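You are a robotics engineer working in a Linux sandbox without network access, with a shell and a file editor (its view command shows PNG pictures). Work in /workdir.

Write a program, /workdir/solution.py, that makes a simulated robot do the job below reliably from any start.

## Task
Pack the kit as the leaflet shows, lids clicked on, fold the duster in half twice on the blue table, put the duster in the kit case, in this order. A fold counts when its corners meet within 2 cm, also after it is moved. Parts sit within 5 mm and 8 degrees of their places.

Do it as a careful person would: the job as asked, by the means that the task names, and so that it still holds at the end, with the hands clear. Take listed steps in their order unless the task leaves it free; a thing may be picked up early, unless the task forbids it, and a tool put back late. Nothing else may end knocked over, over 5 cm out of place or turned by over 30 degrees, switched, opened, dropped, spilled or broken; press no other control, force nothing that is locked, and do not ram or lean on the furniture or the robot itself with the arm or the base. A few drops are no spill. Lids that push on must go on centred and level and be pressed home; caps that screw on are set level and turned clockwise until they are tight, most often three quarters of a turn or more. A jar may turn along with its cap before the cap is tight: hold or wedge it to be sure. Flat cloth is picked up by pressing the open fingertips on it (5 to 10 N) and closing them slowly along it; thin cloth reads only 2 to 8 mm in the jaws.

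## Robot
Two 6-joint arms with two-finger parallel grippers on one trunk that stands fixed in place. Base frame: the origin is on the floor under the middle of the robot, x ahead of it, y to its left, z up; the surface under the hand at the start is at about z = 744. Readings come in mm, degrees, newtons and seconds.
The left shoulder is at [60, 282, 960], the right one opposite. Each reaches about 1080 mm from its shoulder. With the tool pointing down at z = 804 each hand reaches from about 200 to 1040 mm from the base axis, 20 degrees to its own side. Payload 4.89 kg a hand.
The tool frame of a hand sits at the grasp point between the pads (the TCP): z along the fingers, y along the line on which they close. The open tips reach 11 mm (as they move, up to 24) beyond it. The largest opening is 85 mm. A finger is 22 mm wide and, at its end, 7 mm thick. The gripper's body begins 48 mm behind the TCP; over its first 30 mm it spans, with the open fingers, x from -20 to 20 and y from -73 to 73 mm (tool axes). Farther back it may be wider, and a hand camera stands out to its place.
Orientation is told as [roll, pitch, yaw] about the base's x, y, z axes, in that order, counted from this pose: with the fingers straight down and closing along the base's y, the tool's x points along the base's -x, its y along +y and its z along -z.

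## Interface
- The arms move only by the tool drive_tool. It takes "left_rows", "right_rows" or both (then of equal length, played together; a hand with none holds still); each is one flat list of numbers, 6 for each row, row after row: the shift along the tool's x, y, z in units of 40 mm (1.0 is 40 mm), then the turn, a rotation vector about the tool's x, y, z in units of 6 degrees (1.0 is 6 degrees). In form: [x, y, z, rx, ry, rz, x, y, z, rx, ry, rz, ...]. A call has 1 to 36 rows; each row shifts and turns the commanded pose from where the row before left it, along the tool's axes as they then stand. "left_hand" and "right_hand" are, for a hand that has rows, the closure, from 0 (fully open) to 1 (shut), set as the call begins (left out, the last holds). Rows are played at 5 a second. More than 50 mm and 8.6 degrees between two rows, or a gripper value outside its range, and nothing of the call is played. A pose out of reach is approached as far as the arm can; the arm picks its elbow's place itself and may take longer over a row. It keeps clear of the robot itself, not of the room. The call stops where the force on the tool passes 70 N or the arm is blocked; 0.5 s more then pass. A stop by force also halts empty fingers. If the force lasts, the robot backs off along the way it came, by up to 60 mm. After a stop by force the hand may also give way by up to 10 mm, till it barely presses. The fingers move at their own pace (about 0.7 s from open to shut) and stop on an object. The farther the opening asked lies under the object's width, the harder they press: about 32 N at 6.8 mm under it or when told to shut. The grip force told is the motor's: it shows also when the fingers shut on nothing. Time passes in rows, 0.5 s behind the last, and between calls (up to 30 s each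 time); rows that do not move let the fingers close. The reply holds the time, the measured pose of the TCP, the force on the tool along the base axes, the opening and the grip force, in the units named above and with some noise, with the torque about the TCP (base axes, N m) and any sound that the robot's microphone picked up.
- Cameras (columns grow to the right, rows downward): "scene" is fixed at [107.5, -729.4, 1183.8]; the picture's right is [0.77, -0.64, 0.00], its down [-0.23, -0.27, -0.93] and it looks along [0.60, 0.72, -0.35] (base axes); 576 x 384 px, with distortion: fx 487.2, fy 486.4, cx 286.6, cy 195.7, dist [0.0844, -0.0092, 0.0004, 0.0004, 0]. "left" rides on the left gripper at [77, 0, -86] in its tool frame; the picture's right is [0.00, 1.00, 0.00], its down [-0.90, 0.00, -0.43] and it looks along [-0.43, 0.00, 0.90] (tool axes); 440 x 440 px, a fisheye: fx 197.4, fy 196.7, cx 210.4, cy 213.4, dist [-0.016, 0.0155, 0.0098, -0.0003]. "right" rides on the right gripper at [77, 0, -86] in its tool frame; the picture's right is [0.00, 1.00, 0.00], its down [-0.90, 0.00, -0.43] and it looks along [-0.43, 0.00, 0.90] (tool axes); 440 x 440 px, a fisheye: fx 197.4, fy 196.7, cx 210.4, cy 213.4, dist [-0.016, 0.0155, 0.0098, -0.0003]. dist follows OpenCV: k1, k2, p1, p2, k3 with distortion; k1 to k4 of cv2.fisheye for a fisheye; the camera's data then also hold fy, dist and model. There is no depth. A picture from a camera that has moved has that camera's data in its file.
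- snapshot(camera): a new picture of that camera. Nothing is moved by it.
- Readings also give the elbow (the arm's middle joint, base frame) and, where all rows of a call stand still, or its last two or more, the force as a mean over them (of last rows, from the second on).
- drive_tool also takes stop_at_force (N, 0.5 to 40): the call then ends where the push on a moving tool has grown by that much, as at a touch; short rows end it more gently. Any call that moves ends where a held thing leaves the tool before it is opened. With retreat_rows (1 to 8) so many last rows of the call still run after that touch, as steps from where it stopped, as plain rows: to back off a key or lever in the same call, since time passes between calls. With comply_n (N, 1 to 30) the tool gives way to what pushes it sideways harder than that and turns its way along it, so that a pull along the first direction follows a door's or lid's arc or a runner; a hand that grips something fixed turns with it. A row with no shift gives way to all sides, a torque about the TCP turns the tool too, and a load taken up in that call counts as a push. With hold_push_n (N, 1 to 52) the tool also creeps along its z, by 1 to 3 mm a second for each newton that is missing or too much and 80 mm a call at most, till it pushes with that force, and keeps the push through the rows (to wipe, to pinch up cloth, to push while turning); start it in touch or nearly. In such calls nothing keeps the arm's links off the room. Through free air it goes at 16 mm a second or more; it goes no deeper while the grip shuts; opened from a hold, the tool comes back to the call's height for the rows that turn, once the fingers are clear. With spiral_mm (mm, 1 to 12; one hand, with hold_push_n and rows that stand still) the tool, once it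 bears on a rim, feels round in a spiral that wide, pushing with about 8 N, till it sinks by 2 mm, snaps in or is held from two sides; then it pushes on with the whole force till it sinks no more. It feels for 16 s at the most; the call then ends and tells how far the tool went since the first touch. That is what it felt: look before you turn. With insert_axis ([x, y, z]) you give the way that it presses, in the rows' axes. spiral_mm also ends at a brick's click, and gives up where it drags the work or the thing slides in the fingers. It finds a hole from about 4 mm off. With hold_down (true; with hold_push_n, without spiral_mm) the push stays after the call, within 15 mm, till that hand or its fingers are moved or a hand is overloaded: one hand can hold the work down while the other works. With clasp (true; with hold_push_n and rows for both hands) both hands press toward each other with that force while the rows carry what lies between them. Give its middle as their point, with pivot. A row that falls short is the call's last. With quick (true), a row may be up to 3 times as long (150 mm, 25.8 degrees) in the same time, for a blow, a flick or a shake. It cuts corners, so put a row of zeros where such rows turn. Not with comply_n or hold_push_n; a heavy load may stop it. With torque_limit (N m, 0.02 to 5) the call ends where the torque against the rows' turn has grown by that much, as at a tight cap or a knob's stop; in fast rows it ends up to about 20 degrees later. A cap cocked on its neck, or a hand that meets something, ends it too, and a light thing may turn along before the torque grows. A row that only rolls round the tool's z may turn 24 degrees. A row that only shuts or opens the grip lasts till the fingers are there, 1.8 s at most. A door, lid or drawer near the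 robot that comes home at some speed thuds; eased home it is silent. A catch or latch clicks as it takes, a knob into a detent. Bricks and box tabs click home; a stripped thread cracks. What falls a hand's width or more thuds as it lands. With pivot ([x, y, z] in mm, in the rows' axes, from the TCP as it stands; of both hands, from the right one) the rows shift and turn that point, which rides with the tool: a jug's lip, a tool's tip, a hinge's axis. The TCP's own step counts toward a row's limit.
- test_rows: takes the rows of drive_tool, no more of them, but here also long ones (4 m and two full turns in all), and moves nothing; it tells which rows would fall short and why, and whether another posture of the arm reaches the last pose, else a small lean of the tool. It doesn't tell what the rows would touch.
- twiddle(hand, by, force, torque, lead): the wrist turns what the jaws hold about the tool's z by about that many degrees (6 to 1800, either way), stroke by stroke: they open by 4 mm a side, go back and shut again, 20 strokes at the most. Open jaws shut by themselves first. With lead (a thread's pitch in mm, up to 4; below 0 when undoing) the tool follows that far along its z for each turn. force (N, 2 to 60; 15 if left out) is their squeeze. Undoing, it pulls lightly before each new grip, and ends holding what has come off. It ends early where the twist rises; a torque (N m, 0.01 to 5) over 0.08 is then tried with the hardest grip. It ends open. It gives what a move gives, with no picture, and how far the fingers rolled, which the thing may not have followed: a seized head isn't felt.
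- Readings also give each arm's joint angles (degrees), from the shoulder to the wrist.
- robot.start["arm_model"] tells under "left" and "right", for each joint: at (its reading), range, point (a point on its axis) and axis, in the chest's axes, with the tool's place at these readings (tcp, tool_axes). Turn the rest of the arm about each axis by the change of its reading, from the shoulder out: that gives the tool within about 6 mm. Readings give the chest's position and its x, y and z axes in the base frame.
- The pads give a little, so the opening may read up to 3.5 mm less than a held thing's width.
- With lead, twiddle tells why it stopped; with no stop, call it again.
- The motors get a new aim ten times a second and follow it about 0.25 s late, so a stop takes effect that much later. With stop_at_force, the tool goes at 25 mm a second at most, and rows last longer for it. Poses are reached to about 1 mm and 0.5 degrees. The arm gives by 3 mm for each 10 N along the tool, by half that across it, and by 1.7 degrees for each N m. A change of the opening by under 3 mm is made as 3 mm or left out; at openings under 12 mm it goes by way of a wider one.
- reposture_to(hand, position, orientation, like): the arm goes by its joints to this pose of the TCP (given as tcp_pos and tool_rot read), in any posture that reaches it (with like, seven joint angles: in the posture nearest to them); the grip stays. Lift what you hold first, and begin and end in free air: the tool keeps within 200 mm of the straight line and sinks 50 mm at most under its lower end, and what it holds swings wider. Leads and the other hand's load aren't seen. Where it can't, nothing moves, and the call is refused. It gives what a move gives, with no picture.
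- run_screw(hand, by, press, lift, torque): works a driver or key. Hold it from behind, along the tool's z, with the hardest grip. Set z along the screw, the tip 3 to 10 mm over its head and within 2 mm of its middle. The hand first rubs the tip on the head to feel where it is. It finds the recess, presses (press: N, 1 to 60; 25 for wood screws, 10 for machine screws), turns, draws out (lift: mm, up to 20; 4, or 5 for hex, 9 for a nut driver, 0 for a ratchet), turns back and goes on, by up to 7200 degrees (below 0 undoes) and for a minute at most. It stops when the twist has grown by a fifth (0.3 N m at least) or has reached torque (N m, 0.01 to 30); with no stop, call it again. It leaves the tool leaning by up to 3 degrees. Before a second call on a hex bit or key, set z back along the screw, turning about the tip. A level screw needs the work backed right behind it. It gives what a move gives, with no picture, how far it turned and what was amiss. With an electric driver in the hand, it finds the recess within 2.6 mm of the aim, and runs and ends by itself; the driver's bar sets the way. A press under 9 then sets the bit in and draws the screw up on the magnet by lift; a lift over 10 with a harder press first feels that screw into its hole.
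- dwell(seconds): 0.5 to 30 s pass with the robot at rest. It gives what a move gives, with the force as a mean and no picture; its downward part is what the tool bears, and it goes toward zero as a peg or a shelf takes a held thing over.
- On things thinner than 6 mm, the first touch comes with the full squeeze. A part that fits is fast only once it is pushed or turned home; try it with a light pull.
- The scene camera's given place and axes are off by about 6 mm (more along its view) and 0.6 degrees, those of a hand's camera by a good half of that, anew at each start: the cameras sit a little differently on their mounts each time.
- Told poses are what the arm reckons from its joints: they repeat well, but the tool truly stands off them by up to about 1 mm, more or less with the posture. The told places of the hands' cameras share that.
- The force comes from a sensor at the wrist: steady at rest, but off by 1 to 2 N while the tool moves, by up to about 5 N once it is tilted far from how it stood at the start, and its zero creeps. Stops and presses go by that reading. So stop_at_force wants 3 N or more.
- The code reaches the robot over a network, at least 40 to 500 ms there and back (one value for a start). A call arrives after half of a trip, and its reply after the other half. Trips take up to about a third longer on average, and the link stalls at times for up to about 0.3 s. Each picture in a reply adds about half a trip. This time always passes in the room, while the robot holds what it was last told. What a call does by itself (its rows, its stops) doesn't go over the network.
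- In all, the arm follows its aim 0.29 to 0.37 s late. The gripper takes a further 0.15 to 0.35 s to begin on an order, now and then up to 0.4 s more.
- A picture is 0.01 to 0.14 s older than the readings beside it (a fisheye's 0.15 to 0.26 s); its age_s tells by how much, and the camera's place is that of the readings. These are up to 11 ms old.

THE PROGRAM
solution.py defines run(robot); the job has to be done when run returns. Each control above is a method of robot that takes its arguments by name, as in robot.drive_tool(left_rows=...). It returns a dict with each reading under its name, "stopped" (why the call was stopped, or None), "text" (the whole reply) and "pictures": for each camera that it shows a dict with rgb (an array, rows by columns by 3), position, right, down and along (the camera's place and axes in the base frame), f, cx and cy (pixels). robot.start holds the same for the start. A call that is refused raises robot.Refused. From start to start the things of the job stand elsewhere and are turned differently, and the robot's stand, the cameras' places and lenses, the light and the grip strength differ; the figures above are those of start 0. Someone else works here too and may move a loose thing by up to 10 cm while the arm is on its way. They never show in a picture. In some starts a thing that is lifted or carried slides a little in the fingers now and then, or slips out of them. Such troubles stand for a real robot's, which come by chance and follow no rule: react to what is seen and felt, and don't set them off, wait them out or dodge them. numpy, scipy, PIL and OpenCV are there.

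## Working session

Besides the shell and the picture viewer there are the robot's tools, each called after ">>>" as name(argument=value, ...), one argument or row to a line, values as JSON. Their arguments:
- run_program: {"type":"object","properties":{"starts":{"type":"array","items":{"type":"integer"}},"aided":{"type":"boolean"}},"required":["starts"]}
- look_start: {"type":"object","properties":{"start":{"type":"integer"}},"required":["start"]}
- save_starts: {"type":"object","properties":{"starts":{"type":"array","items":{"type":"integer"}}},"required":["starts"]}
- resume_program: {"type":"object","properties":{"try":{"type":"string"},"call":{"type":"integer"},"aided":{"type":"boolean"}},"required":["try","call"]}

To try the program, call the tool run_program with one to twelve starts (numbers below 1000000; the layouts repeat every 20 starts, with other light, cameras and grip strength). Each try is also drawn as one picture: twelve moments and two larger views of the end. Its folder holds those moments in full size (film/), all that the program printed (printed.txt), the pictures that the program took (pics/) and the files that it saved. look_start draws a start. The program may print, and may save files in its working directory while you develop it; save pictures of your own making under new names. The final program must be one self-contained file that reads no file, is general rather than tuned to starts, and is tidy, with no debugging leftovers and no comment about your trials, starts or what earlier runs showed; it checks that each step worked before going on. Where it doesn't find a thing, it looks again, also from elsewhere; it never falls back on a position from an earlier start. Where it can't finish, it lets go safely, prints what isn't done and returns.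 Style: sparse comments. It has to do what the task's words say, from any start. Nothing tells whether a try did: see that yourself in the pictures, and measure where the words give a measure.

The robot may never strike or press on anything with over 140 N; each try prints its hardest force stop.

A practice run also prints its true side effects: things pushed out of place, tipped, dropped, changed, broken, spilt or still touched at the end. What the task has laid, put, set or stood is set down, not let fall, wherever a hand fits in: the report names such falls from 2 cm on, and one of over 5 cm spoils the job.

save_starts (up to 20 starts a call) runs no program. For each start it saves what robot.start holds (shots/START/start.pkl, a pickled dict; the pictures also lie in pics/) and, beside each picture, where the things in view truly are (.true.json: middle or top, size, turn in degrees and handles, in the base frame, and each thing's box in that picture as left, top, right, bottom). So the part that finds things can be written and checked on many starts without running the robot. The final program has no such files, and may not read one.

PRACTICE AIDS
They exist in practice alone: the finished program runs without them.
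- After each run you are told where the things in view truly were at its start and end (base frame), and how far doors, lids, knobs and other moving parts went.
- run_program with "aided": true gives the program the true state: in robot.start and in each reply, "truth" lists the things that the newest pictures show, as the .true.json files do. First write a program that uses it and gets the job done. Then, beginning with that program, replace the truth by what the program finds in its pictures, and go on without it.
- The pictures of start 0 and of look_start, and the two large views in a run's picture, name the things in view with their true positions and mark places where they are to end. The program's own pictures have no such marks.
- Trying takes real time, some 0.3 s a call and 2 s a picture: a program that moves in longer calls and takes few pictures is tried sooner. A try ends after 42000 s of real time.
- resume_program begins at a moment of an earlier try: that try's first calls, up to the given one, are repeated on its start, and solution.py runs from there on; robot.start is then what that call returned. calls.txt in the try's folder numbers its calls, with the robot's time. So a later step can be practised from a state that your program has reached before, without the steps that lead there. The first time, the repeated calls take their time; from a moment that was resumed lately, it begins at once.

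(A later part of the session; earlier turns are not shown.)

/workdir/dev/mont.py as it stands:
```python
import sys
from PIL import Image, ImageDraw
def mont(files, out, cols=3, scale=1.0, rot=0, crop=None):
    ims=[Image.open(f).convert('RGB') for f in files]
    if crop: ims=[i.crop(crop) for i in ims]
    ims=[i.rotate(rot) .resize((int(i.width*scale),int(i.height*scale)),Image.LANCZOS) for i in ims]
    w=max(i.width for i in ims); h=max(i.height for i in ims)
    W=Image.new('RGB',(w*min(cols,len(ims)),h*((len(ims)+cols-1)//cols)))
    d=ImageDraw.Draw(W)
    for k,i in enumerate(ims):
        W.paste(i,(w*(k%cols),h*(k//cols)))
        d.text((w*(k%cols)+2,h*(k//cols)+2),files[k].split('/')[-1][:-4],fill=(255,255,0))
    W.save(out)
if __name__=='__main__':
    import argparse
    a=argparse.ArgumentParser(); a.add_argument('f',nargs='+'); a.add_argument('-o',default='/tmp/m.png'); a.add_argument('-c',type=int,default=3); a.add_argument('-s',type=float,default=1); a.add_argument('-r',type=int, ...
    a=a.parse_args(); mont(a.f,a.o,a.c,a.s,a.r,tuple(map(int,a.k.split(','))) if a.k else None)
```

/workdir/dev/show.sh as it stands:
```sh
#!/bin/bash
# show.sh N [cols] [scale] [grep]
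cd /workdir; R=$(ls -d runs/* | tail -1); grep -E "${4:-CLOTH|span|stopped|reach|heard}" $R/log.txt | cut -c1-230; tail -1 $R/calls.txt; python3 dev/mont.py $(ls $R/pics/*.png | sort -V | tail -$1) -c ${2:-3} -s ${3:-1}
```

```bash
cd /workdir; dev/show.sh 6 3 1 "CLOTH|span|reach|WIDTH"; R=$(ls -d runs/* | tail -1); python3 dev/mont.py $(ls $R/pics/*scene.png | tail -6 | sed -n '3p;5p') $R/top02.png  -c 3 -s 0.8
```

```text
  CLOTH [[731, 86, 753], [724, 85, 750], [721, 86, 749], [723, 93, 746]] 0.26 771.0 [661.0, 160.0, 750.0]
WIDTH [7.0]
  CLOTH [[731, 107, 754], [724, 106, 751], [721, 105, 751], [724, 113, 747]] 0.21 781.0 [663.0, 177.0, 753.0]
  CLOTH [[740, 196, 821], [724, 202, 808], [720, 217, 784], [718, 250, 788]] 0.08 937.0 [663.0, 216.0, 867.0]
651.6 [6.1] {} r [658.3, 214.7, 1019.1] [0.5, -0.3, 0.0] F[1.0, 0.1, -2.1] w7.0 g17 right hand out of reach, approached as far as the arm can: row 4 (row 4: joint 3 at its en
  CLOTH [[788, -265, 956], [772, -276, 943], [768, -276, 921], [737, -262, 923]] 0.08 1072.0 [739.0, -326.0, 1002.0]
  CLOTH [[787, -263, 802], [772, -273, 790], [766, -273, 767], [736, -260, 770]] 0.08 918.0 [740.0, -325.0, 849.0]
  CLOTH [[713, -264, 753], [711, -269, 753], [730, -255, 760], [722, -245, 751]] 0.23 784.0 [634.0, -278.0, 756.0]
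  CLOTH [[715, -265, 753], [713, -268, 753], [730, -254, 759], [722, -245, 751]] 0.25 780.0 [634.0, -278.0, 755.0]
  CLOTH [[714, -264, 753], [713, -267, 753], [730, -254, 760], [722, -245, 751]] 0.26 780.0 [633.0, -277.0, 755.0]
350 673.6 s snapshot
```

View /tmp/m.png

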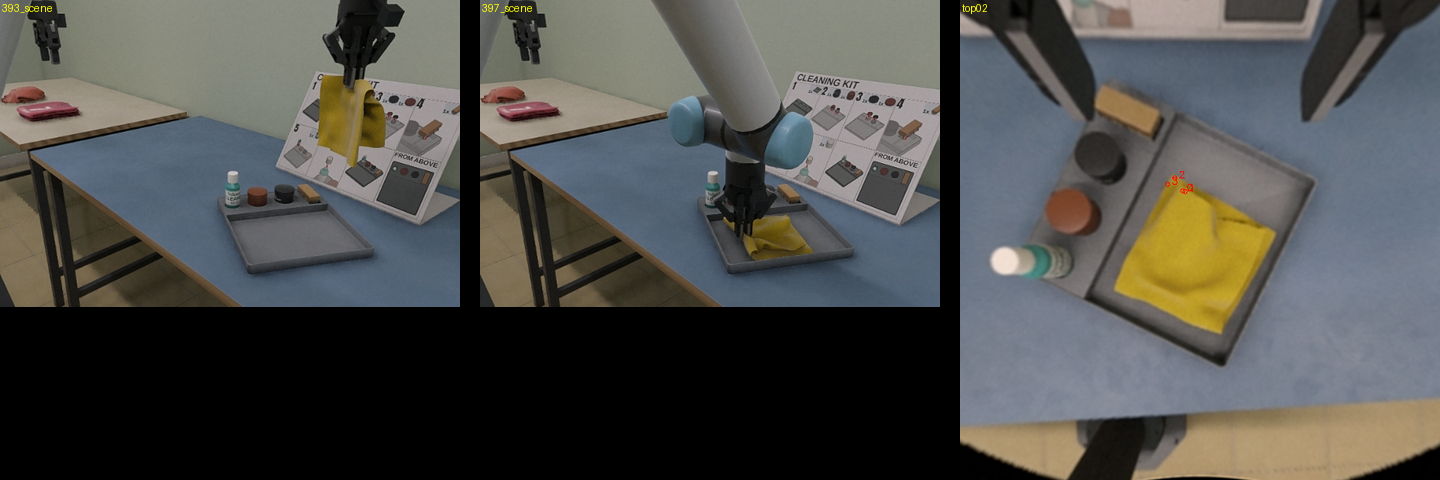

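```bash
cd /workdir; ls; ls runs; cat dev/cam.py dev/bot.py
```

```text
dev
pics
runs
shots
solution.py
start0
002_start0
003_start0
004_start0
005_start0
006_start0
007_start0
008_start0
009_start0
010_start0
011_start0
012_start0
013_start0
014_start0
015_start0
016_start0
017_start0
import numpy as np, cv2, json
from PIL import Image

class View:
    def __init__(s, d):
        s.rgb = np.asarray(d['rgb']); s.c = np.array(d['position'], float)
        M = np.array([d['right'], d['down'], d['along']], float).T
        u, _, vt = np.linalg.svd(M); s.R = u @ vt
        s.f = np.array([d['f'], d.get('fy', d['f'])]); s.o = np.array([d['cx'], d['cy']])
        s.k = np.array(d['dist'], float); s.fish = d.get('model') == 'fisheye'
    def project(s, P):
        q = (np.asarray(P, float) - s.c) @ s.R
        if s.fish:
            r = np.hypot(q[..., 0], q[..., 1]) + 1e-9; t = np.arctan2(r, q[..., 2]); t2 = t * t; k = s.k
            return q[..., :2] * (t * (1 + t2 * (k[0] + t2 * (k[1] + t2 * (k[2] + t2 * k[3])))) / r)[..., None] * s.f + s.o
        x, y = q[..., 0] / q[..., 2], q[..., 1] / q[..., 2]; r2 = x * x + y * y; k = s.k
        g = 1 + r2 * (k[0] + r2 * (k[1] + r2 * k[4]))
        return np.stack([x * g + 2 * k[2] * x * y + k[3] * (r2 + 2 * x * x), y * g + k[2] * (r2 + 2 * y * y) + 2 * k[3] * x * y], -1) * s.f + s.o
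    def sample(s, P, img=None):
        uv = s.project(P).astype(np.float32)
        return cv2.remap(s.rgb if img is None else img, uv[..., 0], uv[..., 1], cv2.INTER_CUBIC)
    def top(s, x0, x1, y0, y1, z, res=1.0):
        X, Y = np.meshgrid(np.arange(x1, x0, -res), np.arange(y1, y0, -res), indexing='ij')
        return s.sample(np.stack([X, Y, np.full_like(X, z)], -1))

def load(p):
    p = p[:-4] if p.endswith('.png') else p
    d = json.load(open(p + '.json')); d['rgb'] = np.array(Image.open(p + '.png').convert('RGB'))
    return View(d)
def truth(i):
    T = {}
    for c in ['scene', 'left', 'right']:
        for t in json.load(open(f'/workdir/shots/{i%20}/pics/000_{c}.true.json'))['things']:
            T[t['name'] + ('_top' if 'top' in t else '')] = t
    return T
import numpy as np, time
from scipy.spatial.transform import Rotation as Rot
from cam import View
R0 = np.diag([-1., 1., -1.])
Z = np.array([0, 0, 1.])
def rot(rpy): return Rot.from_euler('xyz', rpy, degrees=True).as_matrix() @ R0
def down(yaw, lean=0, toward=0):
    a = np.radians(toward)
    return Rot.from_rotvec(np.radians(lean) * np.array([np.sin(a), -np.cos(a), 0])).as_matrix() @ rot([0, 0, yaw])
def V(*a): return np.array([v for x in a for v in np.ravel(x)], float)
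def tip(w): return 11 + 57 * (np.sqrt(1 - (w / 114 - .1045) ** 2) - .768)

def log(*a):
    with open('log.txt','a') as f: print(*a, file=f)
class Bot:
    def __init__(s, robot):
        s.robot = robot; s.r = dict(robot.start); s.T = {}; s.note(robot.start); s.verbose = True
    def note(s, r):
        for t in r.get('truth') or []: s.T[t['name'] + ('_top' if 'top' in t else '')] = t
    def call(s, name, **k):
        t = time.time()
        r = getattr(s.robot, name)(**k); s.note(r)
        if 'left_tcp_pos' in r:
            s.r = r
            if s.verbose:
                hs = [h for h in ('left', 'right') if h + '_rows' in k] or ['left', 'right']
                extra = [l for l in r['text'].split('\n') if not l.startswith(('left_', 'right_', 'chest', 'time', 'truth')) and 'joints allow' not in l]
                log('%.1f [%.1f]' % (r['time'], time.time() - t), {a: b for a, b in k.items() if 'rows' not in a}, *['%s %s %s F%s w%.1f g%.0f' % (h[0], r[h + '_tcp_pos'], r[h + '_tool_rot'], r[h + '_force'], r[h + '_gripper_width'], r[h + '_finger_force']) for h in hs], *[e[:90] for e in extra])
        return r
    def p(s, h): return np.array(s.r[h + '_tcp_pos'], float)
    def R(s, h): return rot(s.r[h + '_tool_rot'])
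    def w(s, h): return s.r[h + '_gripper_width']
    def F(s, h): return np.array(s.r[h + '_force'], float)
    def look(s, c): return View(s.call('snapshot', camera=c)['pictures'][c])
    def path(s, ways, step=45, turn=8, grip=None, rest=0, **opts):
        rows = {h: [] for h in ways}; cur = {h: (s.p(h), s.R(h)) for h in ways}
        for i in range(len(next(iter(ways.values())))):
            seg = {}
            for h in ways:
                q, S = ways[h][i]; p, R = cur[h]; S = R if S is None else S; q = p if q is None else np.array(q, float)
                seg[h] = (R, q - p, Rot.from_matrix(R.T @ S).as_rotvec()); cur[h] = (q, S)
            n = int(max(max(1, np.ceil(np.linalg.norm(d) / step), np.ceil(np.degrees(np.linalg.norm(v)) / turn)) for _, d, v in seg.values()))
            for h, (R, d, v) in seg.items():
                for j in range(n):
                    Ri = R @ Rot.from_rotvec(v * j / n).as_matrix()
                    rows[h].append(np.r_[Ri.T @ d / n / 40, np.degrees(v) / n / 6])
        for h in rows: rows[h] += [np.zeros(6)] * rest
        N = len(next(iter(rows.values())))
        for a in range(0, N, 36):
            k = {h + '_rows': [float(x) for x in np.ravel(rows[h][a:a + 36])] for h in rows}
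            if grip is not None:
                for h in rows: k[h + '_hand'] = float(np.clip(1 - grip / 85, 0, 1))
            r = s.call('drive_tool', **k, **opts)
            if r['stopped']: break
        return r
    def move(s, h, p=None, R=None, **k): return s.path({h: [(p, R)]}, **k)
    def by(s, h, d, **k): return s.move(h, s.p(h) + V(d), **k)
    def still(s, hs, n=1, grip=None, **opts):
        hs = [hs] if isinstance(hs, str) else hs
        k = {h + '_rows': [0.] * 6 * n for h in hs}
        if grip is not None:
            for h in hs: k[h + '_hand'] = float(np.clip(1 - grip / 85, 0, 1))
        return s.call('drive_tool', **k, **opts)
    def cloth(s, cam='scene'):
        s.look(cam); t = s.T['duster']; log('  CLOTH', [[int(v) for v in c] for c in t['own_corners']], t['lies_open'], t['top_z'], t['centre']); return np.array(t['own_corners'])
```

```bash
cd /workdir; cat dev/pack0.py dev/cl0.py; cat solution.py; cat dev/show.sh dev/mont.py
```

```text
from bot import *
BASE = {'left': V(60, 420), 'right': V(60, -420)}
def dist(h, p): return np.linalg.norm(p[:2] - BASE[h])
def azim(h, p): d = p[:2] - BASE[h]; return np.degrees(np.arctan2(d[1], d[0]))
def near(a, ref, per=180): return (a - ref + per / 2) % per - per / 2 + ref
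HOME = {'left': V(450, 480, 1050), 'right': V(450, -480, 1050)}
def pack(b):
    T = b.T; c = T['kit case']; s = c['size'][0] / 248; zt = T['blue table_top']['top'][2]
    a = np.radians(c['yaw']); ex = V(np.cos(a), np.sin(a)); ey = V(-np.sin(a), np.cos(a))
    well = lambda u: V(c['centre'][:2]) + s * (u * ex + 92 * ey)
    hi = zt + 170
    b.path({h: [(HOME[h], down(0))] for h in HOME})
    cur = [None]
    def use(h):
        if cur[0] and cur[0] != h: b.move(cur[0], HOME[cur[0]], down(0))
        cur[0] = h
    def pick(h, p, yaw, d, ztip):
        use(h)
        b.move(h, V(p, hi), down(yaw), grip=min(85, d + 24)); b.move(h, V(p, ztip + tip(d) + 30), rest=1)
        b.move(h, V(p, ztip + tip(d)), step=15); b.still(h, 2, grip=d - 10); b.move(h, V(p, hi))
    for name, u, dz, base in [('black cream jar', 31, 22, 5), ('brown cream jar', -35.7, 22, 5), ('black jar lid', 31, 2, 36), ('brown jar lid', -35.7, 2, 36), ('suede brush', 94, 21, 5), ('cleaner bottle', -96, 45, 5), ('bottle cap', -96, 5, 75)]:
        print('==', name); t = T[name]; p = V(t['centre'][:2]); q = well(u); d = t['size'][0]; ztip = zt + dz * s
        yaw = t['yaw'] + 90 if 'brush' in name else None
        hs = [h for h in ('right', 'left') if dist(h, p) < 900 and dist(h, q) < 905]
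        if not hs:
            m = V(T['blue table_top']['top'][0] - 250, T['blue table_top']['top'][1] + 60); y = near(yaw, 0) if yaw is not None else 0
            pick('left', p, y, d, ztip); b.move('left', V(m, hi)); b.move('left', V(m, ztip + tip(d) + 1)); b.still('left', 2, grip=d + 24); b.move('left', V(m, hi)); p = m; hs = ['right']
        h = hs[0]
        y1 = near(c['yaw'] + (90 if 'brush' in name else 0), azim(h, q)); y0 = near(yaw, azim(h, p)) if yaw is not None else y1
        pick(h, p, y0, d, ztip)
        b.move(h, V(q, hi), down(y1)); b.look(h)
        b.move(h, V(q, ztip + tip(d) + base * s + 25), rest=1); b.look(h)
        b.by(h, [0, 0, -40], step=4, stop_at_force=4); print('  bottom at', b.p(h)[2] - tip(d) - ztip)
        b.still(h, 5, hold_push_n=45 if 'lid' in name or 'cap' in name else 10, spiral_mm=4); print('  bottom at', b.p(h)[2] - tip(d) - ztip); b.look(h)
        b.by(h, [0, 0, 1]); b.still(h, 2, grip=d + 8); b.move(h, V(q, hi)); b.look(h); print(T[name])
    b.move(h, HOME[h], down(0), grip=85)
from bot import *
from pack0 import *
def unit(v): return v / np.linalg.norm(v)
def ang(v): return np.degrees(np.arctan2(v[1], v[0]))
def pinch(b, h, xy, yaw, zt, w=30, f=7, lean=0, toward=0, up=70, see=False):
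    R = down(yaw, lean, toward); z = R[:, 2]
    at = lambda dz: V(xy, zt + dz + 11 * np.sin(np.radians(lean))) - z * tip(w)
    b.move(h, at(up), R, grip=w); b.move(h, at(12), R, step=30, rest=1)
    b.by(h, [0, 0, -20], step=3, stop_at_force=4)
    if see: b.look(h)
    b.still(h, 2, hold_push_n=f); b.still(h, 5, grip=0, hold_push_n=f)
    if see: b.look(h)
    b.by(h, [0, 0, 12], step=6)
def overview(b, xy, h='left', z=960):
    o = 'right' if h == 'left' else 'left'
    b.move(h, V(xy[0] + 20, xy[1], z), down(0, -10, 0), grip=85); return b.cloth(h)
def both(b, m, e, half, z, yaw=None, **k):
    e = V(e, 0); a = ang(e)
    return b.path({'left': [(V(m, z) + e * half, down(a - 180))], 'right': [(V(m, z) - e * half, down(a))]}, **k)
def stretch(b, far=200, f=4):
    e = unit(b.p('left') - b.p('right'))
    b.path({'left': [(b.p('left') + e * far / 2, None)], 'right': [(b.p('right') - e * far / 2, None)]}, step=4, stop_at_force=f)
    d = np.linalg.norm(b.p('left') - b.p('right')); log('span', d); return d / 2
import cv2
from PIL import Image
def yellow(rgb):
    a = cv2.GaussianBlur(rgb.astype(np.float32), (0, 0), .7)
    return (np.minimum(a[..., 0], a[..., 1]) - a[..., 2]) / (a.sum(-1) + 15)
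def outline(v, c, zt, name=None, C=None, r=300):
    X, Y = np.meshgrid(np.arange(c[0] + r, c[0] - r, -1.), np.arange(c[1] + r, c[1] - r, -1.), indexing='ij')
    P = np.stack([X, Y, np.full_like(X, zt + 2)], -1)
    m = (v.sample(P, yellow(v.rgb)) > .17).astype(np.uint8)
    m = cv2.morphologyEx(m, cv2.MORPH_OPEN, np.ones((3, 3)))
    k = max(cv2.findContours(m, cv2.RETR_EXTERNAL, cv2.CHAIN_APPROX_NONE)[0], key=cv2.contourArea)
    if name:
        im = np.clip(v.sample(P) * 1.3, 0, 255).astype(np.uint8)
        if C is not None:
            for i, q in enumerate(C):
                u = (int(c[1] + r - q[1]), int(c[0] + r - q[0])); cv2.circle(im, u, 3, (255, 0, 0), 1); cv2.putText(im, str(i), (u[0] + 5, u[1]), 0, .4, (255, 0, 0))
        Image.fromarray(im).save(name)
    k = k[:, 0]
    return np.stack([c[0] + r - k[:, 1], c[1] + r - k[:, 0]], -1).astype(float)
NS = [0]
def topview(b, h, c, zt, z=960):
    b.move(h, V(c[0] + 40, c[1], z), down(0, -5, 0), grip=85, rest=1); C = b.cloth(h); v = b.look(h); NS[0] += 1
    return outline(v, c, zt, 'top%02d.png' % NS[0], C), C
def lay(b, m, e, half, zt, d, L=300, step=15, extra=30):
    d = V(d); m = V(m)
    both(b, m - d * (L / 2 + extra), e, half, zt + L + 50, step=30); b.call('dwell', seconds=2); b.cloth()
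    both(b, m - d * (L / 2 + extra), e, half, zt + L + 20, step=step)
    both(b, m + d * (L / 2 - 40), e, half, zt + 55, step=step)
    both(b, m + d * L / 2, e, half, zt + 30, step=step); b.cloth()
def release(b, hs, w=30, up=80):
    b.still(hs, 3, grip=w); b.path({h: [(b.p(h) + V(0, 0, 20), None)] for h in hs}, step=10); b.path({h: [(b.p(h) + V(0, 0, up), None)] for h in hs})
def pinch2(b, pts, Rs, zt, w=34, f=7, up=60):
    at = lambda h, dz: V(pts[h], zt + dz + 11 * np.hypot(*Rs[h][:2, 2])) - Rs[h][:, 2] * tip(w)
    b.path({h: [(at(h, up), Rs[h])] for h in pts}, grip=w); b.path({h: [(at(h, 10), Rs[h])] for h in pts}, step=25, rest=1)
    b.still(list(pts), 5, hold_push_n=f); b.still(list(pts), 5, grip=0, hold_push_n=f)
    b.path({h: [(b.p(h) + V(0, 0, 12), None)] for h in pts}, step=6); log('WIDTH', [b.w(h) for h in pts])
def tips(b, h): return b.p(h) + b.R(h)[:, 2] * 24.5
def fold(b, src, dst, Rs, zt, hgt, end=6, tilt=0, n=8, step=15):
    hs = list(src); ways = {h: [] for h in hs}
    d = unit(np.mean([dst[h] - src[h] for h in hs], 0))
    for t in np.linspace(0, 1, n + 1)[1:]:
        for h in hs:
            R = Rot.from_rotvec(np.radians(tilt * t) * V(-d[1], d[0], 0)).as_matrix() @ Rs[h]
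            u = (1 - np.cos(np.pi * t)) / 2 * .5 + t * .5
            ways[h].append((V(src[h] + (dst[h] - src[h]) * u, zt + 8 + (end - 8) * t + hgt * np.sin(np.pi * t)) - R[:, 2] * 24.5, R))
    b.path(ways, step=step, rest=1); return V(d, 0)
def rect(K):
    B = cv2.boxPoints(cv2.minAreaRect(K.astype(np.float32))).astype(float)
    a, c = B[1] - B[0], B[2] - B[1]
    if np.linalg.norm(a) < np.linalg.norm(c): a, c = c, a
    return B.mean(0), unit(a), np.linalg.norm(a), np.linalg.norm(c)
def hang_lay(b, H, d, zt, Lh=145, extra=40, step=12, end=5, back=None):
    d = V(d, 0); P = {h: V(b.p(h)[:2], zt + 24.5) for h in H}
    b.path({h: [(P[h] + Z * (Lh + 25), None)] for h in H}, step=20); b.cloth()
    s = -d * (Lh / 2 + extra if back is None else back)
    b.path({h: [(P[h] + s + Z * (Lh + 25), None)] for h in H}, step=20, rest=5); b.cloth()
    b.path({h: [(P[h] + s + Z * (Lh + 5), None), (P[h] + s + d * (Lh * .9) + Z * 25, None), (P[h] + s + d * (Lh + extra) + Z * end, None)] for h in H}, step=step); b.cloth()
    return d
import sys; sys.path.insert(0, '/workdir/dev')
from cl0 import *
def run(robot):
    b = Bot(robot); zt = 744; h = 'right'
    b.move('left', HOME['left'], down(0))
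    K, C = topview(b, 'right', [620, 150], zt)
    ytop = K[np.abs(K[:, 0] - 660) < 20, 1].max(); log(ytop)
    pinch2(b, {h: V(660, ytop - 20)}, {h: down(0)}, zt, w=50); b.cloth(); b.look(h)
    b.by(h, V(0, 0, 160), step=15); b.cloth()
    a = np.radians(-26); ex = V(np.cos(a), np.sin(a)); c = V(652, -286); zf = 748
    R = down(-26 + 90); d = -ex
    b.move(h, V(b.p(h)[:2], zt + 330), step=30)
    b.move(h, V(c - d * 95, zt + 330), R, step=25); b.cloth()
    b.move(h, V(c - d * 95, zf + 24 + 150), step=20, rest=5); b.cloth()
    b.path({h: [(V(c + d * 30, zf + 24 + 30), None), (V(c + d * 65, zf + 24 + 8), None)]}, step=12); b.cloth()
    b.still(h, 3, grip=35); b.cloth(); b.by(h, Z * 100, step=15)
    K, C = topview(b, h, c, zt)
#!/bin/bash
# show.sh N [cols] [scale] [grep]
cd /workdir; R=$(ls -d runs/* | tail -1); grep -E "${4:-CLOTH|span|stopped|reach|heard}" $R/log.txt | cut -c1-230; tail -1 $R/calls.txt; python3 dev/mont.py $(ls $R/pics/*.png | sort -V | tail -$1) -c ${2:-3} -s ${3:-1}
import sys
from PIL import Image, ImageDraw
def mont(files, out, cols=3, scale=1.0, rot=0, crop=None):
    ims=[Image.open(f).convert('RGB') for f in files]
    if crop: ims=[i.crop(crop) for i in ims]
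    ims=[i.rotate(rot) .resize((int(i.width*scale),int(i.height*scale)),Image.LANCZOS) for i in ims]
    w=max(i.width for i in ims); h=max(i.height for i in ims)
    W=Image.new('RGB',(w*min(cols,len(ims)),h*((len(ims)+cols-1)//cols)))
    d=ImageDraw.Draw(W)
    for k,i in enumerate(ims):
        W.paste(i,(w*(k%cols),h*(k//cols)))
        d.text((w*(k%cols)+2,h*(k//cols)+2),files[k].split('/')[-1][:-4],fill=(255,255,0))
    W.save(out)
if __name__=='__main__':
    import argparse
    a=argparse.ArgumentParser(); a.add_argument('f',nargs='+'); a.add_argument('-o',default='/tmp/m.png'); a.add_argument('-c',type=int,default=3); a.add_argument('-s',type=float,default=1); a.add_argument('-r',type=int,default=0); a.add_argument('-k',default=None)
    a=a.parse_args(); mont(a.f,a.o,a.c,a.s,a.r,tuple(map(int,a.k.split(','))) if a.k else None)
```

View /workdir/start0/pics/000_scene.png

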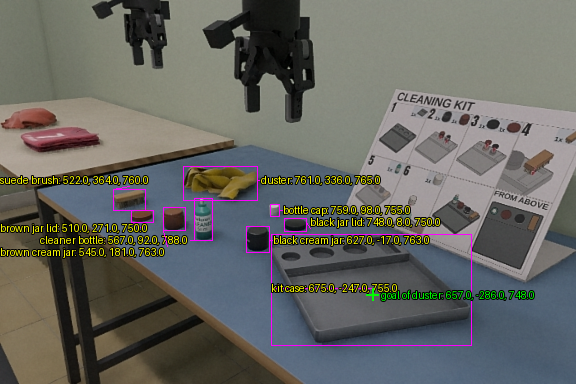

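```bash
cd /workdir; cat shots/0/pics/000_scene.true.json | head -c 3500; ls runs/017_start0 runs/017_start0/pics; cut -c1-220 runs/017_start0/log.txt
```

```text
{"time_s": 0.0, "things": [{"name": "kit case", "centre": [675.0, -247.0, 755.0], "size": [248.0, 273.0, 22.0], "yaw": -24.0, "tilt": 0, "foot_top_z": [744.0, 767.0], "box": [271, 234, 471, 345]}, {"name": "cleaner bottle", "centre": [567.0, 92.0, 788.0], "size": [33.0, 33.0, 87.0], "yaw": -39.0, "tilt": 0, "foot_top_z": [744.0, 831.0], "box": [194, 198, 212, 240]}, {"name": "suede brush", "centre": [522.0, 364.0, 760.0], "size": [28.0, 70.0, 31.0], "yaw": -90.0, "tilt": 0, "foot_top_z": [744.0, 775.0], "box": [113, 189, 145, 210]}, {"name": "brown cream jar", "centre": [545.0, 181.0, 763.0], "size": [44.0, 44.0, 37.0], "yaw": 136.0, "tilt": 0, "foot_top_z": [744.0, 781.0], "box": [163, 207, 185, 230]}, {"name": "black cream jar", "centre": [627.0, -17.0, 763.0], "size": [44.0, 44.0, 37.0], "yaw": -140.0, "tilt": 0, "foot_top_z": [744.0, 781.0], "box": [246, 226, 269, 252]}, {"name": "bottle cap", "centre": [759.0, 98.0, 755.0], "size": [23.0, 23.0, 21.0], "yaw": -77.0, "tilt": 0, "foot_top_z": [744.0, 766.0], "box": [270, 204, 279, 216]}, {"name": "brown jar lid", "centre": [510.0, 271.0, 750.0], "size": [47.0, 47.0, 11.0], "yaw": 9.0, "tilt": 0, "foot_top_z": [744.0, 755.0], "box": [131, 210, 153, 222]}, {"name": "black jar lid", "centre": [748.0, 8.0, 750.0], "size": [47.0, 47.0, 11.0], "yaw": -51.0, "tilt": 0, "foot_top_z": [744.0, 755.0], "box": [284, 218, 306, 231]}, {"name": "duster", "centre": [761.0, 336.0, 765.0], "corners": [[684.0, 399.0, 749.0], [730.0, 229.0, 750.0], [880.0, 333.0, 764.0], [852.0, 423.0, 745.0]], "top_z": 803.0, "own_corners": [[684.0, 399.0, 749.0], [746.0, 334.0, 745.0], [716.0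, 282.0, 745.0], [852.0, 423.0, 745.0]], "lies_open": 0.28, "box": [183, 166, 257, 200]}, {"name": "blue table", "top": [781.0, -2.0, 744.0], "size": [1290.0, 710.0], "yaw": -87.0}, {"name": "kit case", "top": [657.0, -286.0, 748.0], "size": [241.0, 180.0], "yaw": -24.0}]}runs/017_start0:
calls.txt
film
film.png
log.txt
pics
printed.txt
solution.py
top01.png
top02.png

runs/017_start0/pics:
377_left.json
377_left.png
380_right.json
380_right.png
381_right.json
381_right.png
387_scene.json
387_scene.png
388_right.json
388_right.png
390_scene.json
390_scene.png
393_scene.json
393_scene.png
395_scene.json
395_scene.png
397_scene.json
397_scene.png
399_scene.json
399_scene.png
402_right.json
402_right.png
403_right.json
403_right.png
632.7 [1.7] {} l [449.0, 479.4, 1051.0] [-0.2, 0.2, -0.1] F[0.5, -0.4, 0.0] w85.0 g0
636.8 [2.2] {'right_hand': 0.0} r [660.9, 149.0, 959.4] [0.0, 4.9, -0.1] F[-0.2, -0.6, 0.0] w85.0 g0
  CLOTH [[731, 86, 753], [724, 85, 750], [721, 86, 749], [723, 93, 746]] 0.26 771.0 [661.0, 160.0, 750.0]
235.0
639.0 [1.4] {'right_hand': 0.4117647058823529} r [658.9, 214.9, 825.1] [-0.1, 0.4, -0.1] F[0.6, 0.3, -0.8] w49.9 g0
640.6 [1.0] {} r [659.9, 215.1, 775.1] [0.0, -0.3, -0.1] F[0.4, 0.0, 0.1] w49.9 g0
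642.4 [3.5] {'hold_push_n': 7} r [660.0, 215.0, 767.5] [-0.4, -0.4, -0.2] F[-1.0, -1.0, 8.1] w50.7 g2
645.2 [14.1] {'right_hand': 1.0, 'hold_push_n': 7} r [661.4, 214.5, 771.2] [0.1, -0.2, -0.1] F[0.3, -1.8, 7.5] w7.0 g18
646.4 [4.4] {} r [659.9, 214.9, 780.0] [0.2, 0.0, 0.0] F[-0.1, 0.0, -0.7] w7.0 g17
WIDTH [7.0]
  CLOTH [[731, 107, 754], [724, 106, 751], [721, 105, 751], [724, 113, 747]] 0.21 781.0 [663.0, 177.0, 753.0]
649.8 [9.1] {} r [659.9, 215.8, 939.1] [0.2, 0.0, -0.1] F[1.2, 0.0, -0.3] w7.0 g17
  CLOTH [[740, 196, 821], [724, 202, 808], [720, 217, 784], [718, 250, 788]] 0.08 937.0 [663.0, 216.0, 867.0]
651.6 [6.1] {} r [658.3, 214.7, 1019.1] [0.5, -0.3, 0.0] F[1.0, 0.1, -2.1] w7.0 g17 right hand out of reach, approached as far as the arm can: row 4 (row 4: joint 3 at its en
657.1 [19.1] {} r [738.0, -328.0, 1075.7] [-0.1, 0.3, 63.9] F[0.0, 0.6, -1.5] w6.2 g14
  CLOTH [[788, -265, 956], [772, -276, 943], [768, -276, 921], [737, -262, 923]] 0.08 1072.0 [739.0, -326.0, 1002.0]
660.7 [13.4] {} r [738.0, -327.3, 921.9] [-0.1, -0.1, 63.9] F[0.3, -0.4, -0.2] w6.2 g14
  CLOTH [[787, -263, 802], [772, -273, 790], [766, -273, 767], [736, -260, 770]] 0.08 918.0 [740.0, -325.0, 849.0]
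665.4 [15.7] {} r [592.8, -257.7, 781.4] [-0.3, -0.2, 63.8] F[0.9, -0.5, 3.6] w6.2 g16
  CLOTH [[713, -264, 753], [711, -269, 753], [730, -255, 760], [722, -245, 751]] 0.23 784.0 [634.0, -278.0, 756.0]
668.1 [10.5] {'right_hand': 0.5882352941176471} r [592.8, -257.6, 781.0] [-0.4, -0.2, 63.8] F[-0.1, 0.0, -0.7] w35.5 g0
  CLOTH [[715, -265, 753], [713, -268, 753], [730, -254, 759], [722, -245, 751]] 0.25 780.0 [634.0, -278.0, 755.0]
670.5 [4.1] {} r [593.2, -258.2, 879.6] [-0.2, -0.1, 64.1] F[-0.4, 0.1, -0.2] w35.5 g0
673.3 [1.4] {'right_hand': 0.0} r [691.9, -285.9, 959.8] [-0.1, 5.1, -0.2] F[0.4, 0.3, -0.1] w85.0 g0
  CLOTH [[714, -264, 753], [713, -267, 753], [730, -254, 760], [722, -245, 751]] 0.26 780.0 [633.0, -277.0, 755.0]
```

```bash
cd /workdir; python3 dev/mont.py runs/017_start0/top01.png runs/017_start0/top02.png -c 2 -s 1.4 -k 150,150,450,450 -o /tmp/a.png; python3 dev/mont.py runs/017_start0/pics/{387,390,393,395,397,399}_scene.png -c 3 -s 0.8; cat runs/016_start0/solution.py
```

```text
import sys; sys.path.insert(0, '/workdir/dev')
from cl0 import *
def run(robot):
    b = Bot(robot); zt = 744; H = ['left', 'right']
    C = b.cloth()
    Rs = {'left': down(-90), 'right': down(90)}
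    b.path({'left': [([640, 280, 900], Rs['left'])], 'right': [([640, 0, 950], Rs['right'])]})
    src = {'left': (C[2, :2] + C[3, :2]) / 2 + V(0, -14), 'right': (C[0, :2] + C[1, :2]) / 2 + V(0, 14)}
    pinch2(b, src, Rs, zt, w=50); C = b.cloth()
    d = hang_lay(b, H, [-1, 0], zt)
    b.still(H, 3, grip=30); b.cloth()
    b.path({h: [(b.p(h) + Z * 80, None)] for h in H}, step=15)
    b.move('right', HOME['right'] , down(0))
    K, C = topview(b, 'left', [650, 130], zt)
    m, a, l, w = rect(K); log(m, a, l, w); a *= np.sign(a[1]); h = 'left'
    pinch2(b, {h: m}, {h: down(near(ang(a) + 90, 0))}, zt, w=50); b.cloth(); b.look(h)
    d = hang_lay(b, [h], a, zt)
    b.still([h], 3, grip=30); b.cloth()
    b.by(h, Z * 80, step=15)
    K, C = topview(b, 'left', [650, 130], zt)
```

View /tmp/a.png

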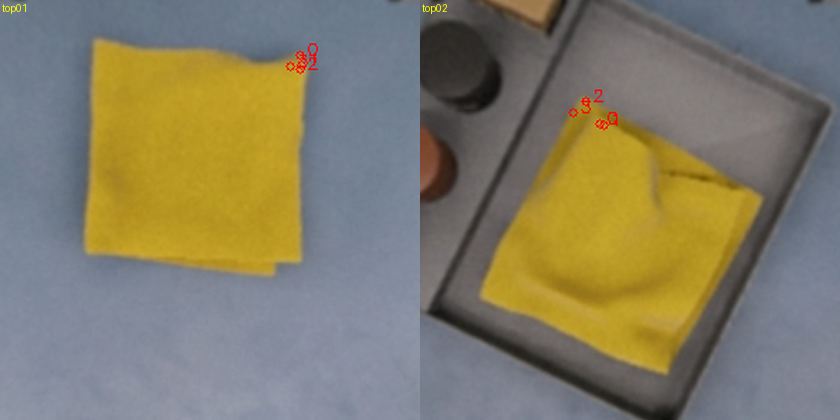

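View /tmp/m.png

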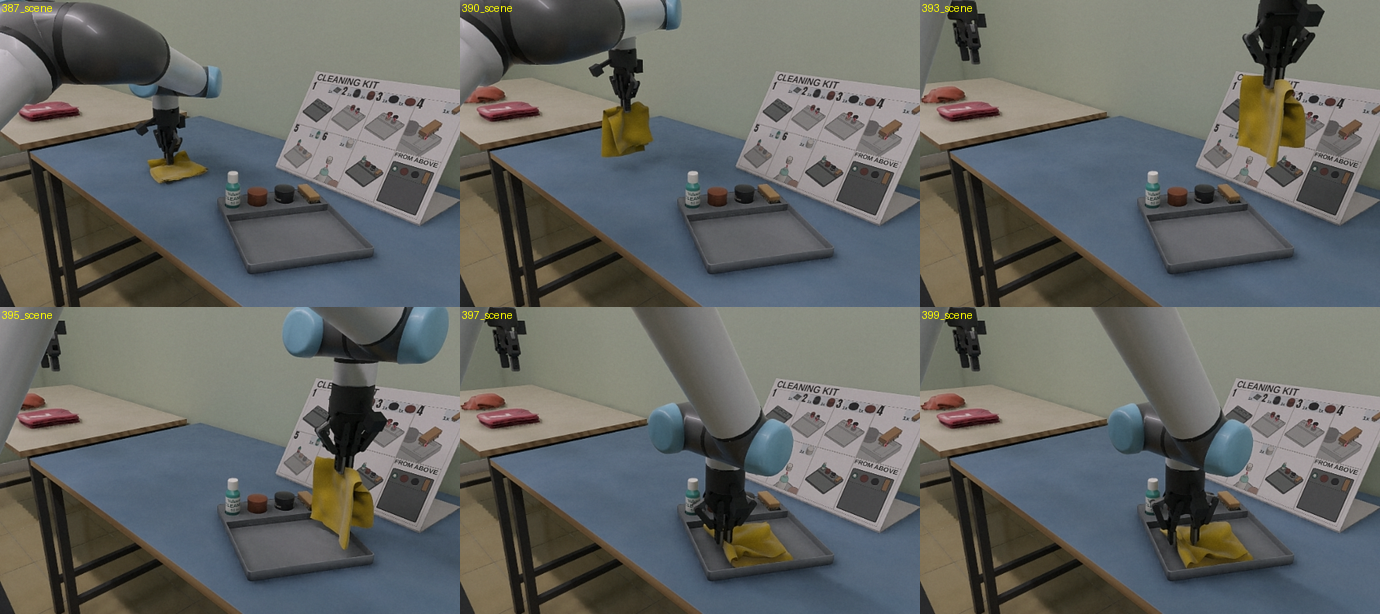

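```bash
cd /workdir; tail -62 runs/016_start0/calls.txt | cut -c1-110; grep CLOTH runs/016_start0/log.txt
```

```text
263 525.4 s drive_tool
264 528.2 s drive_tool
265 529.4 s drive_tool
266 529.6 s snapshot
267 533.2 s drive_tool
268 533.4 s snapshot
269 535.2 s drive_tool
270 535.4 s snapshot
271 537.4 s drive_tool
272 540.2 s dwell
273 540.3 s snapshot
274 541.8 s drive_tool
275 547.8 s drive_tool
276 549.4 s drive_tool
277 549.5 s snapshot
278 551.6 s drive_tool
279 552.8 s drive_tool
280 554.0 s drive_tool
281 557.6 s drive_tool
282 561.0 s drive_tool
283 561.1 s snapshot
284 561.3 s snapshot
285 561.5 s snapshot
286 564.8 s drive_tool
287 566.1 s drive_tool
288 567.8 s drive_tool
289 569.6 s drive_tool
290 576.2 s drive_tool
291 577.4 s drive_tool
292 577.5 s snapshot
293 580.2 s drive_tool
294 580.3 s snapshot
295 583.3 s drive_tool
296 583.5 s snapshot
297 588.9 s drive_tool
298 589.0 s snapshot
299 591.1 s drive_tool
300 591.2 s snapshot
301 593.3 s drive_tool
302 596.7 s drive_tool
303 600.1 s drive_tool
304 600.2 s snapshot
305 600.4 s snapshot
306 602.4 s drive_tool
307 604.0 s drive_tool
308 605.9 s drive_tool
309 609.1 s drive_tool
310 611.2 s drive_tool
311 611.3 s snapshot
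312 611.5 s snapshot
313 614.0 s drive_tool
314 614.1 s snapshot
315 617.2 s drive_tool
316 617.3 s snapshot
317 622.8 s drive_tool
318 622.9 s snapshot
319 625.6 s drive_tool
320 625.7 s snapshot
321 627.8 s drive_tool
322 629.6 s drive_tool
323 629.7 s snapshot
324 629.9 s snapshot
  CLOTH [[807, -10, 745], [524, -2, 760], [527, 288, 745], [815, 278, 750]] 0.97 760.0 [667.0, 139.0, 746.0]
  CLOTH [[795, -11, 745], [542, -3, 760], [541, 287, 745], [800, 283, 748]] 0.88 769.0 [668.0, 139.0, 748.0]
  CLOTH [[663, -10, 783], [632, 1, 793], [658, 285, 783], [688, 282, 785]] 0.1 929.0 [667.0, 138.0, 850.0]
  CLOTH [[780, -10, 783], [754, -1, 790], [777, 285, 783], [806, 281, 786]] 0.09 928.0 [781.0, 138.0, 849.0]
  CLOTH [[724, -11, 745], [721, -10, 745], [726, 284, 745], [729, 284, 748]] 0.49 763.0 [659.0, 138.0, 747.0]
  CLOTH [[724, -11, 745], [722, -10, 745], [726, 284, 745], [730, 284, 749]] 0.51 758.0 [659.0, 138.0, 747.0]
  CLOTH [[724, -11, 745], [722, -10, 745], [726, 284, 745], [730, 284, 749]] 0.51 758.0 [658.0, 138.0, 747.0]
  CLOTH [[722, 13, 745], [720, 13, 745], [726, 264, 745], [729, 264, 749]] 0.43 778.0 [658.0, 140.0, 750.0]
  CLOTH [[717, 121, 784], [712, 126, 779], [705, 126, 779], [719, 158, 780]] 0.08 930.0 [657.0, 135.0, 852.0]
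  CLOTH [[713, 4, 784], [705, 6, 779], [700, 9, 780], [716, 39, 780]] 0.08 931.0 [653.0, 22.0, 852.0]
  CLOTH [[731, 85, 754], [723, 84, 751], [720, 85, 750], [723, 92, 747]] 0.23 778.0 [661.0, 158.0, 750.0]
  CLOTH [[731, 86, 753], [724, 85, 750], [721, 86, 749], [723, 93, 746]] 0.25 774.0 [661.0, 159.0, 750.0]
  CLOTH [[731, 86, 753], [724, 85, 750], [721, 86, 749], [723, 93, 746]] 0.26 771.0 [661.0, 160.0, 750.0]
```

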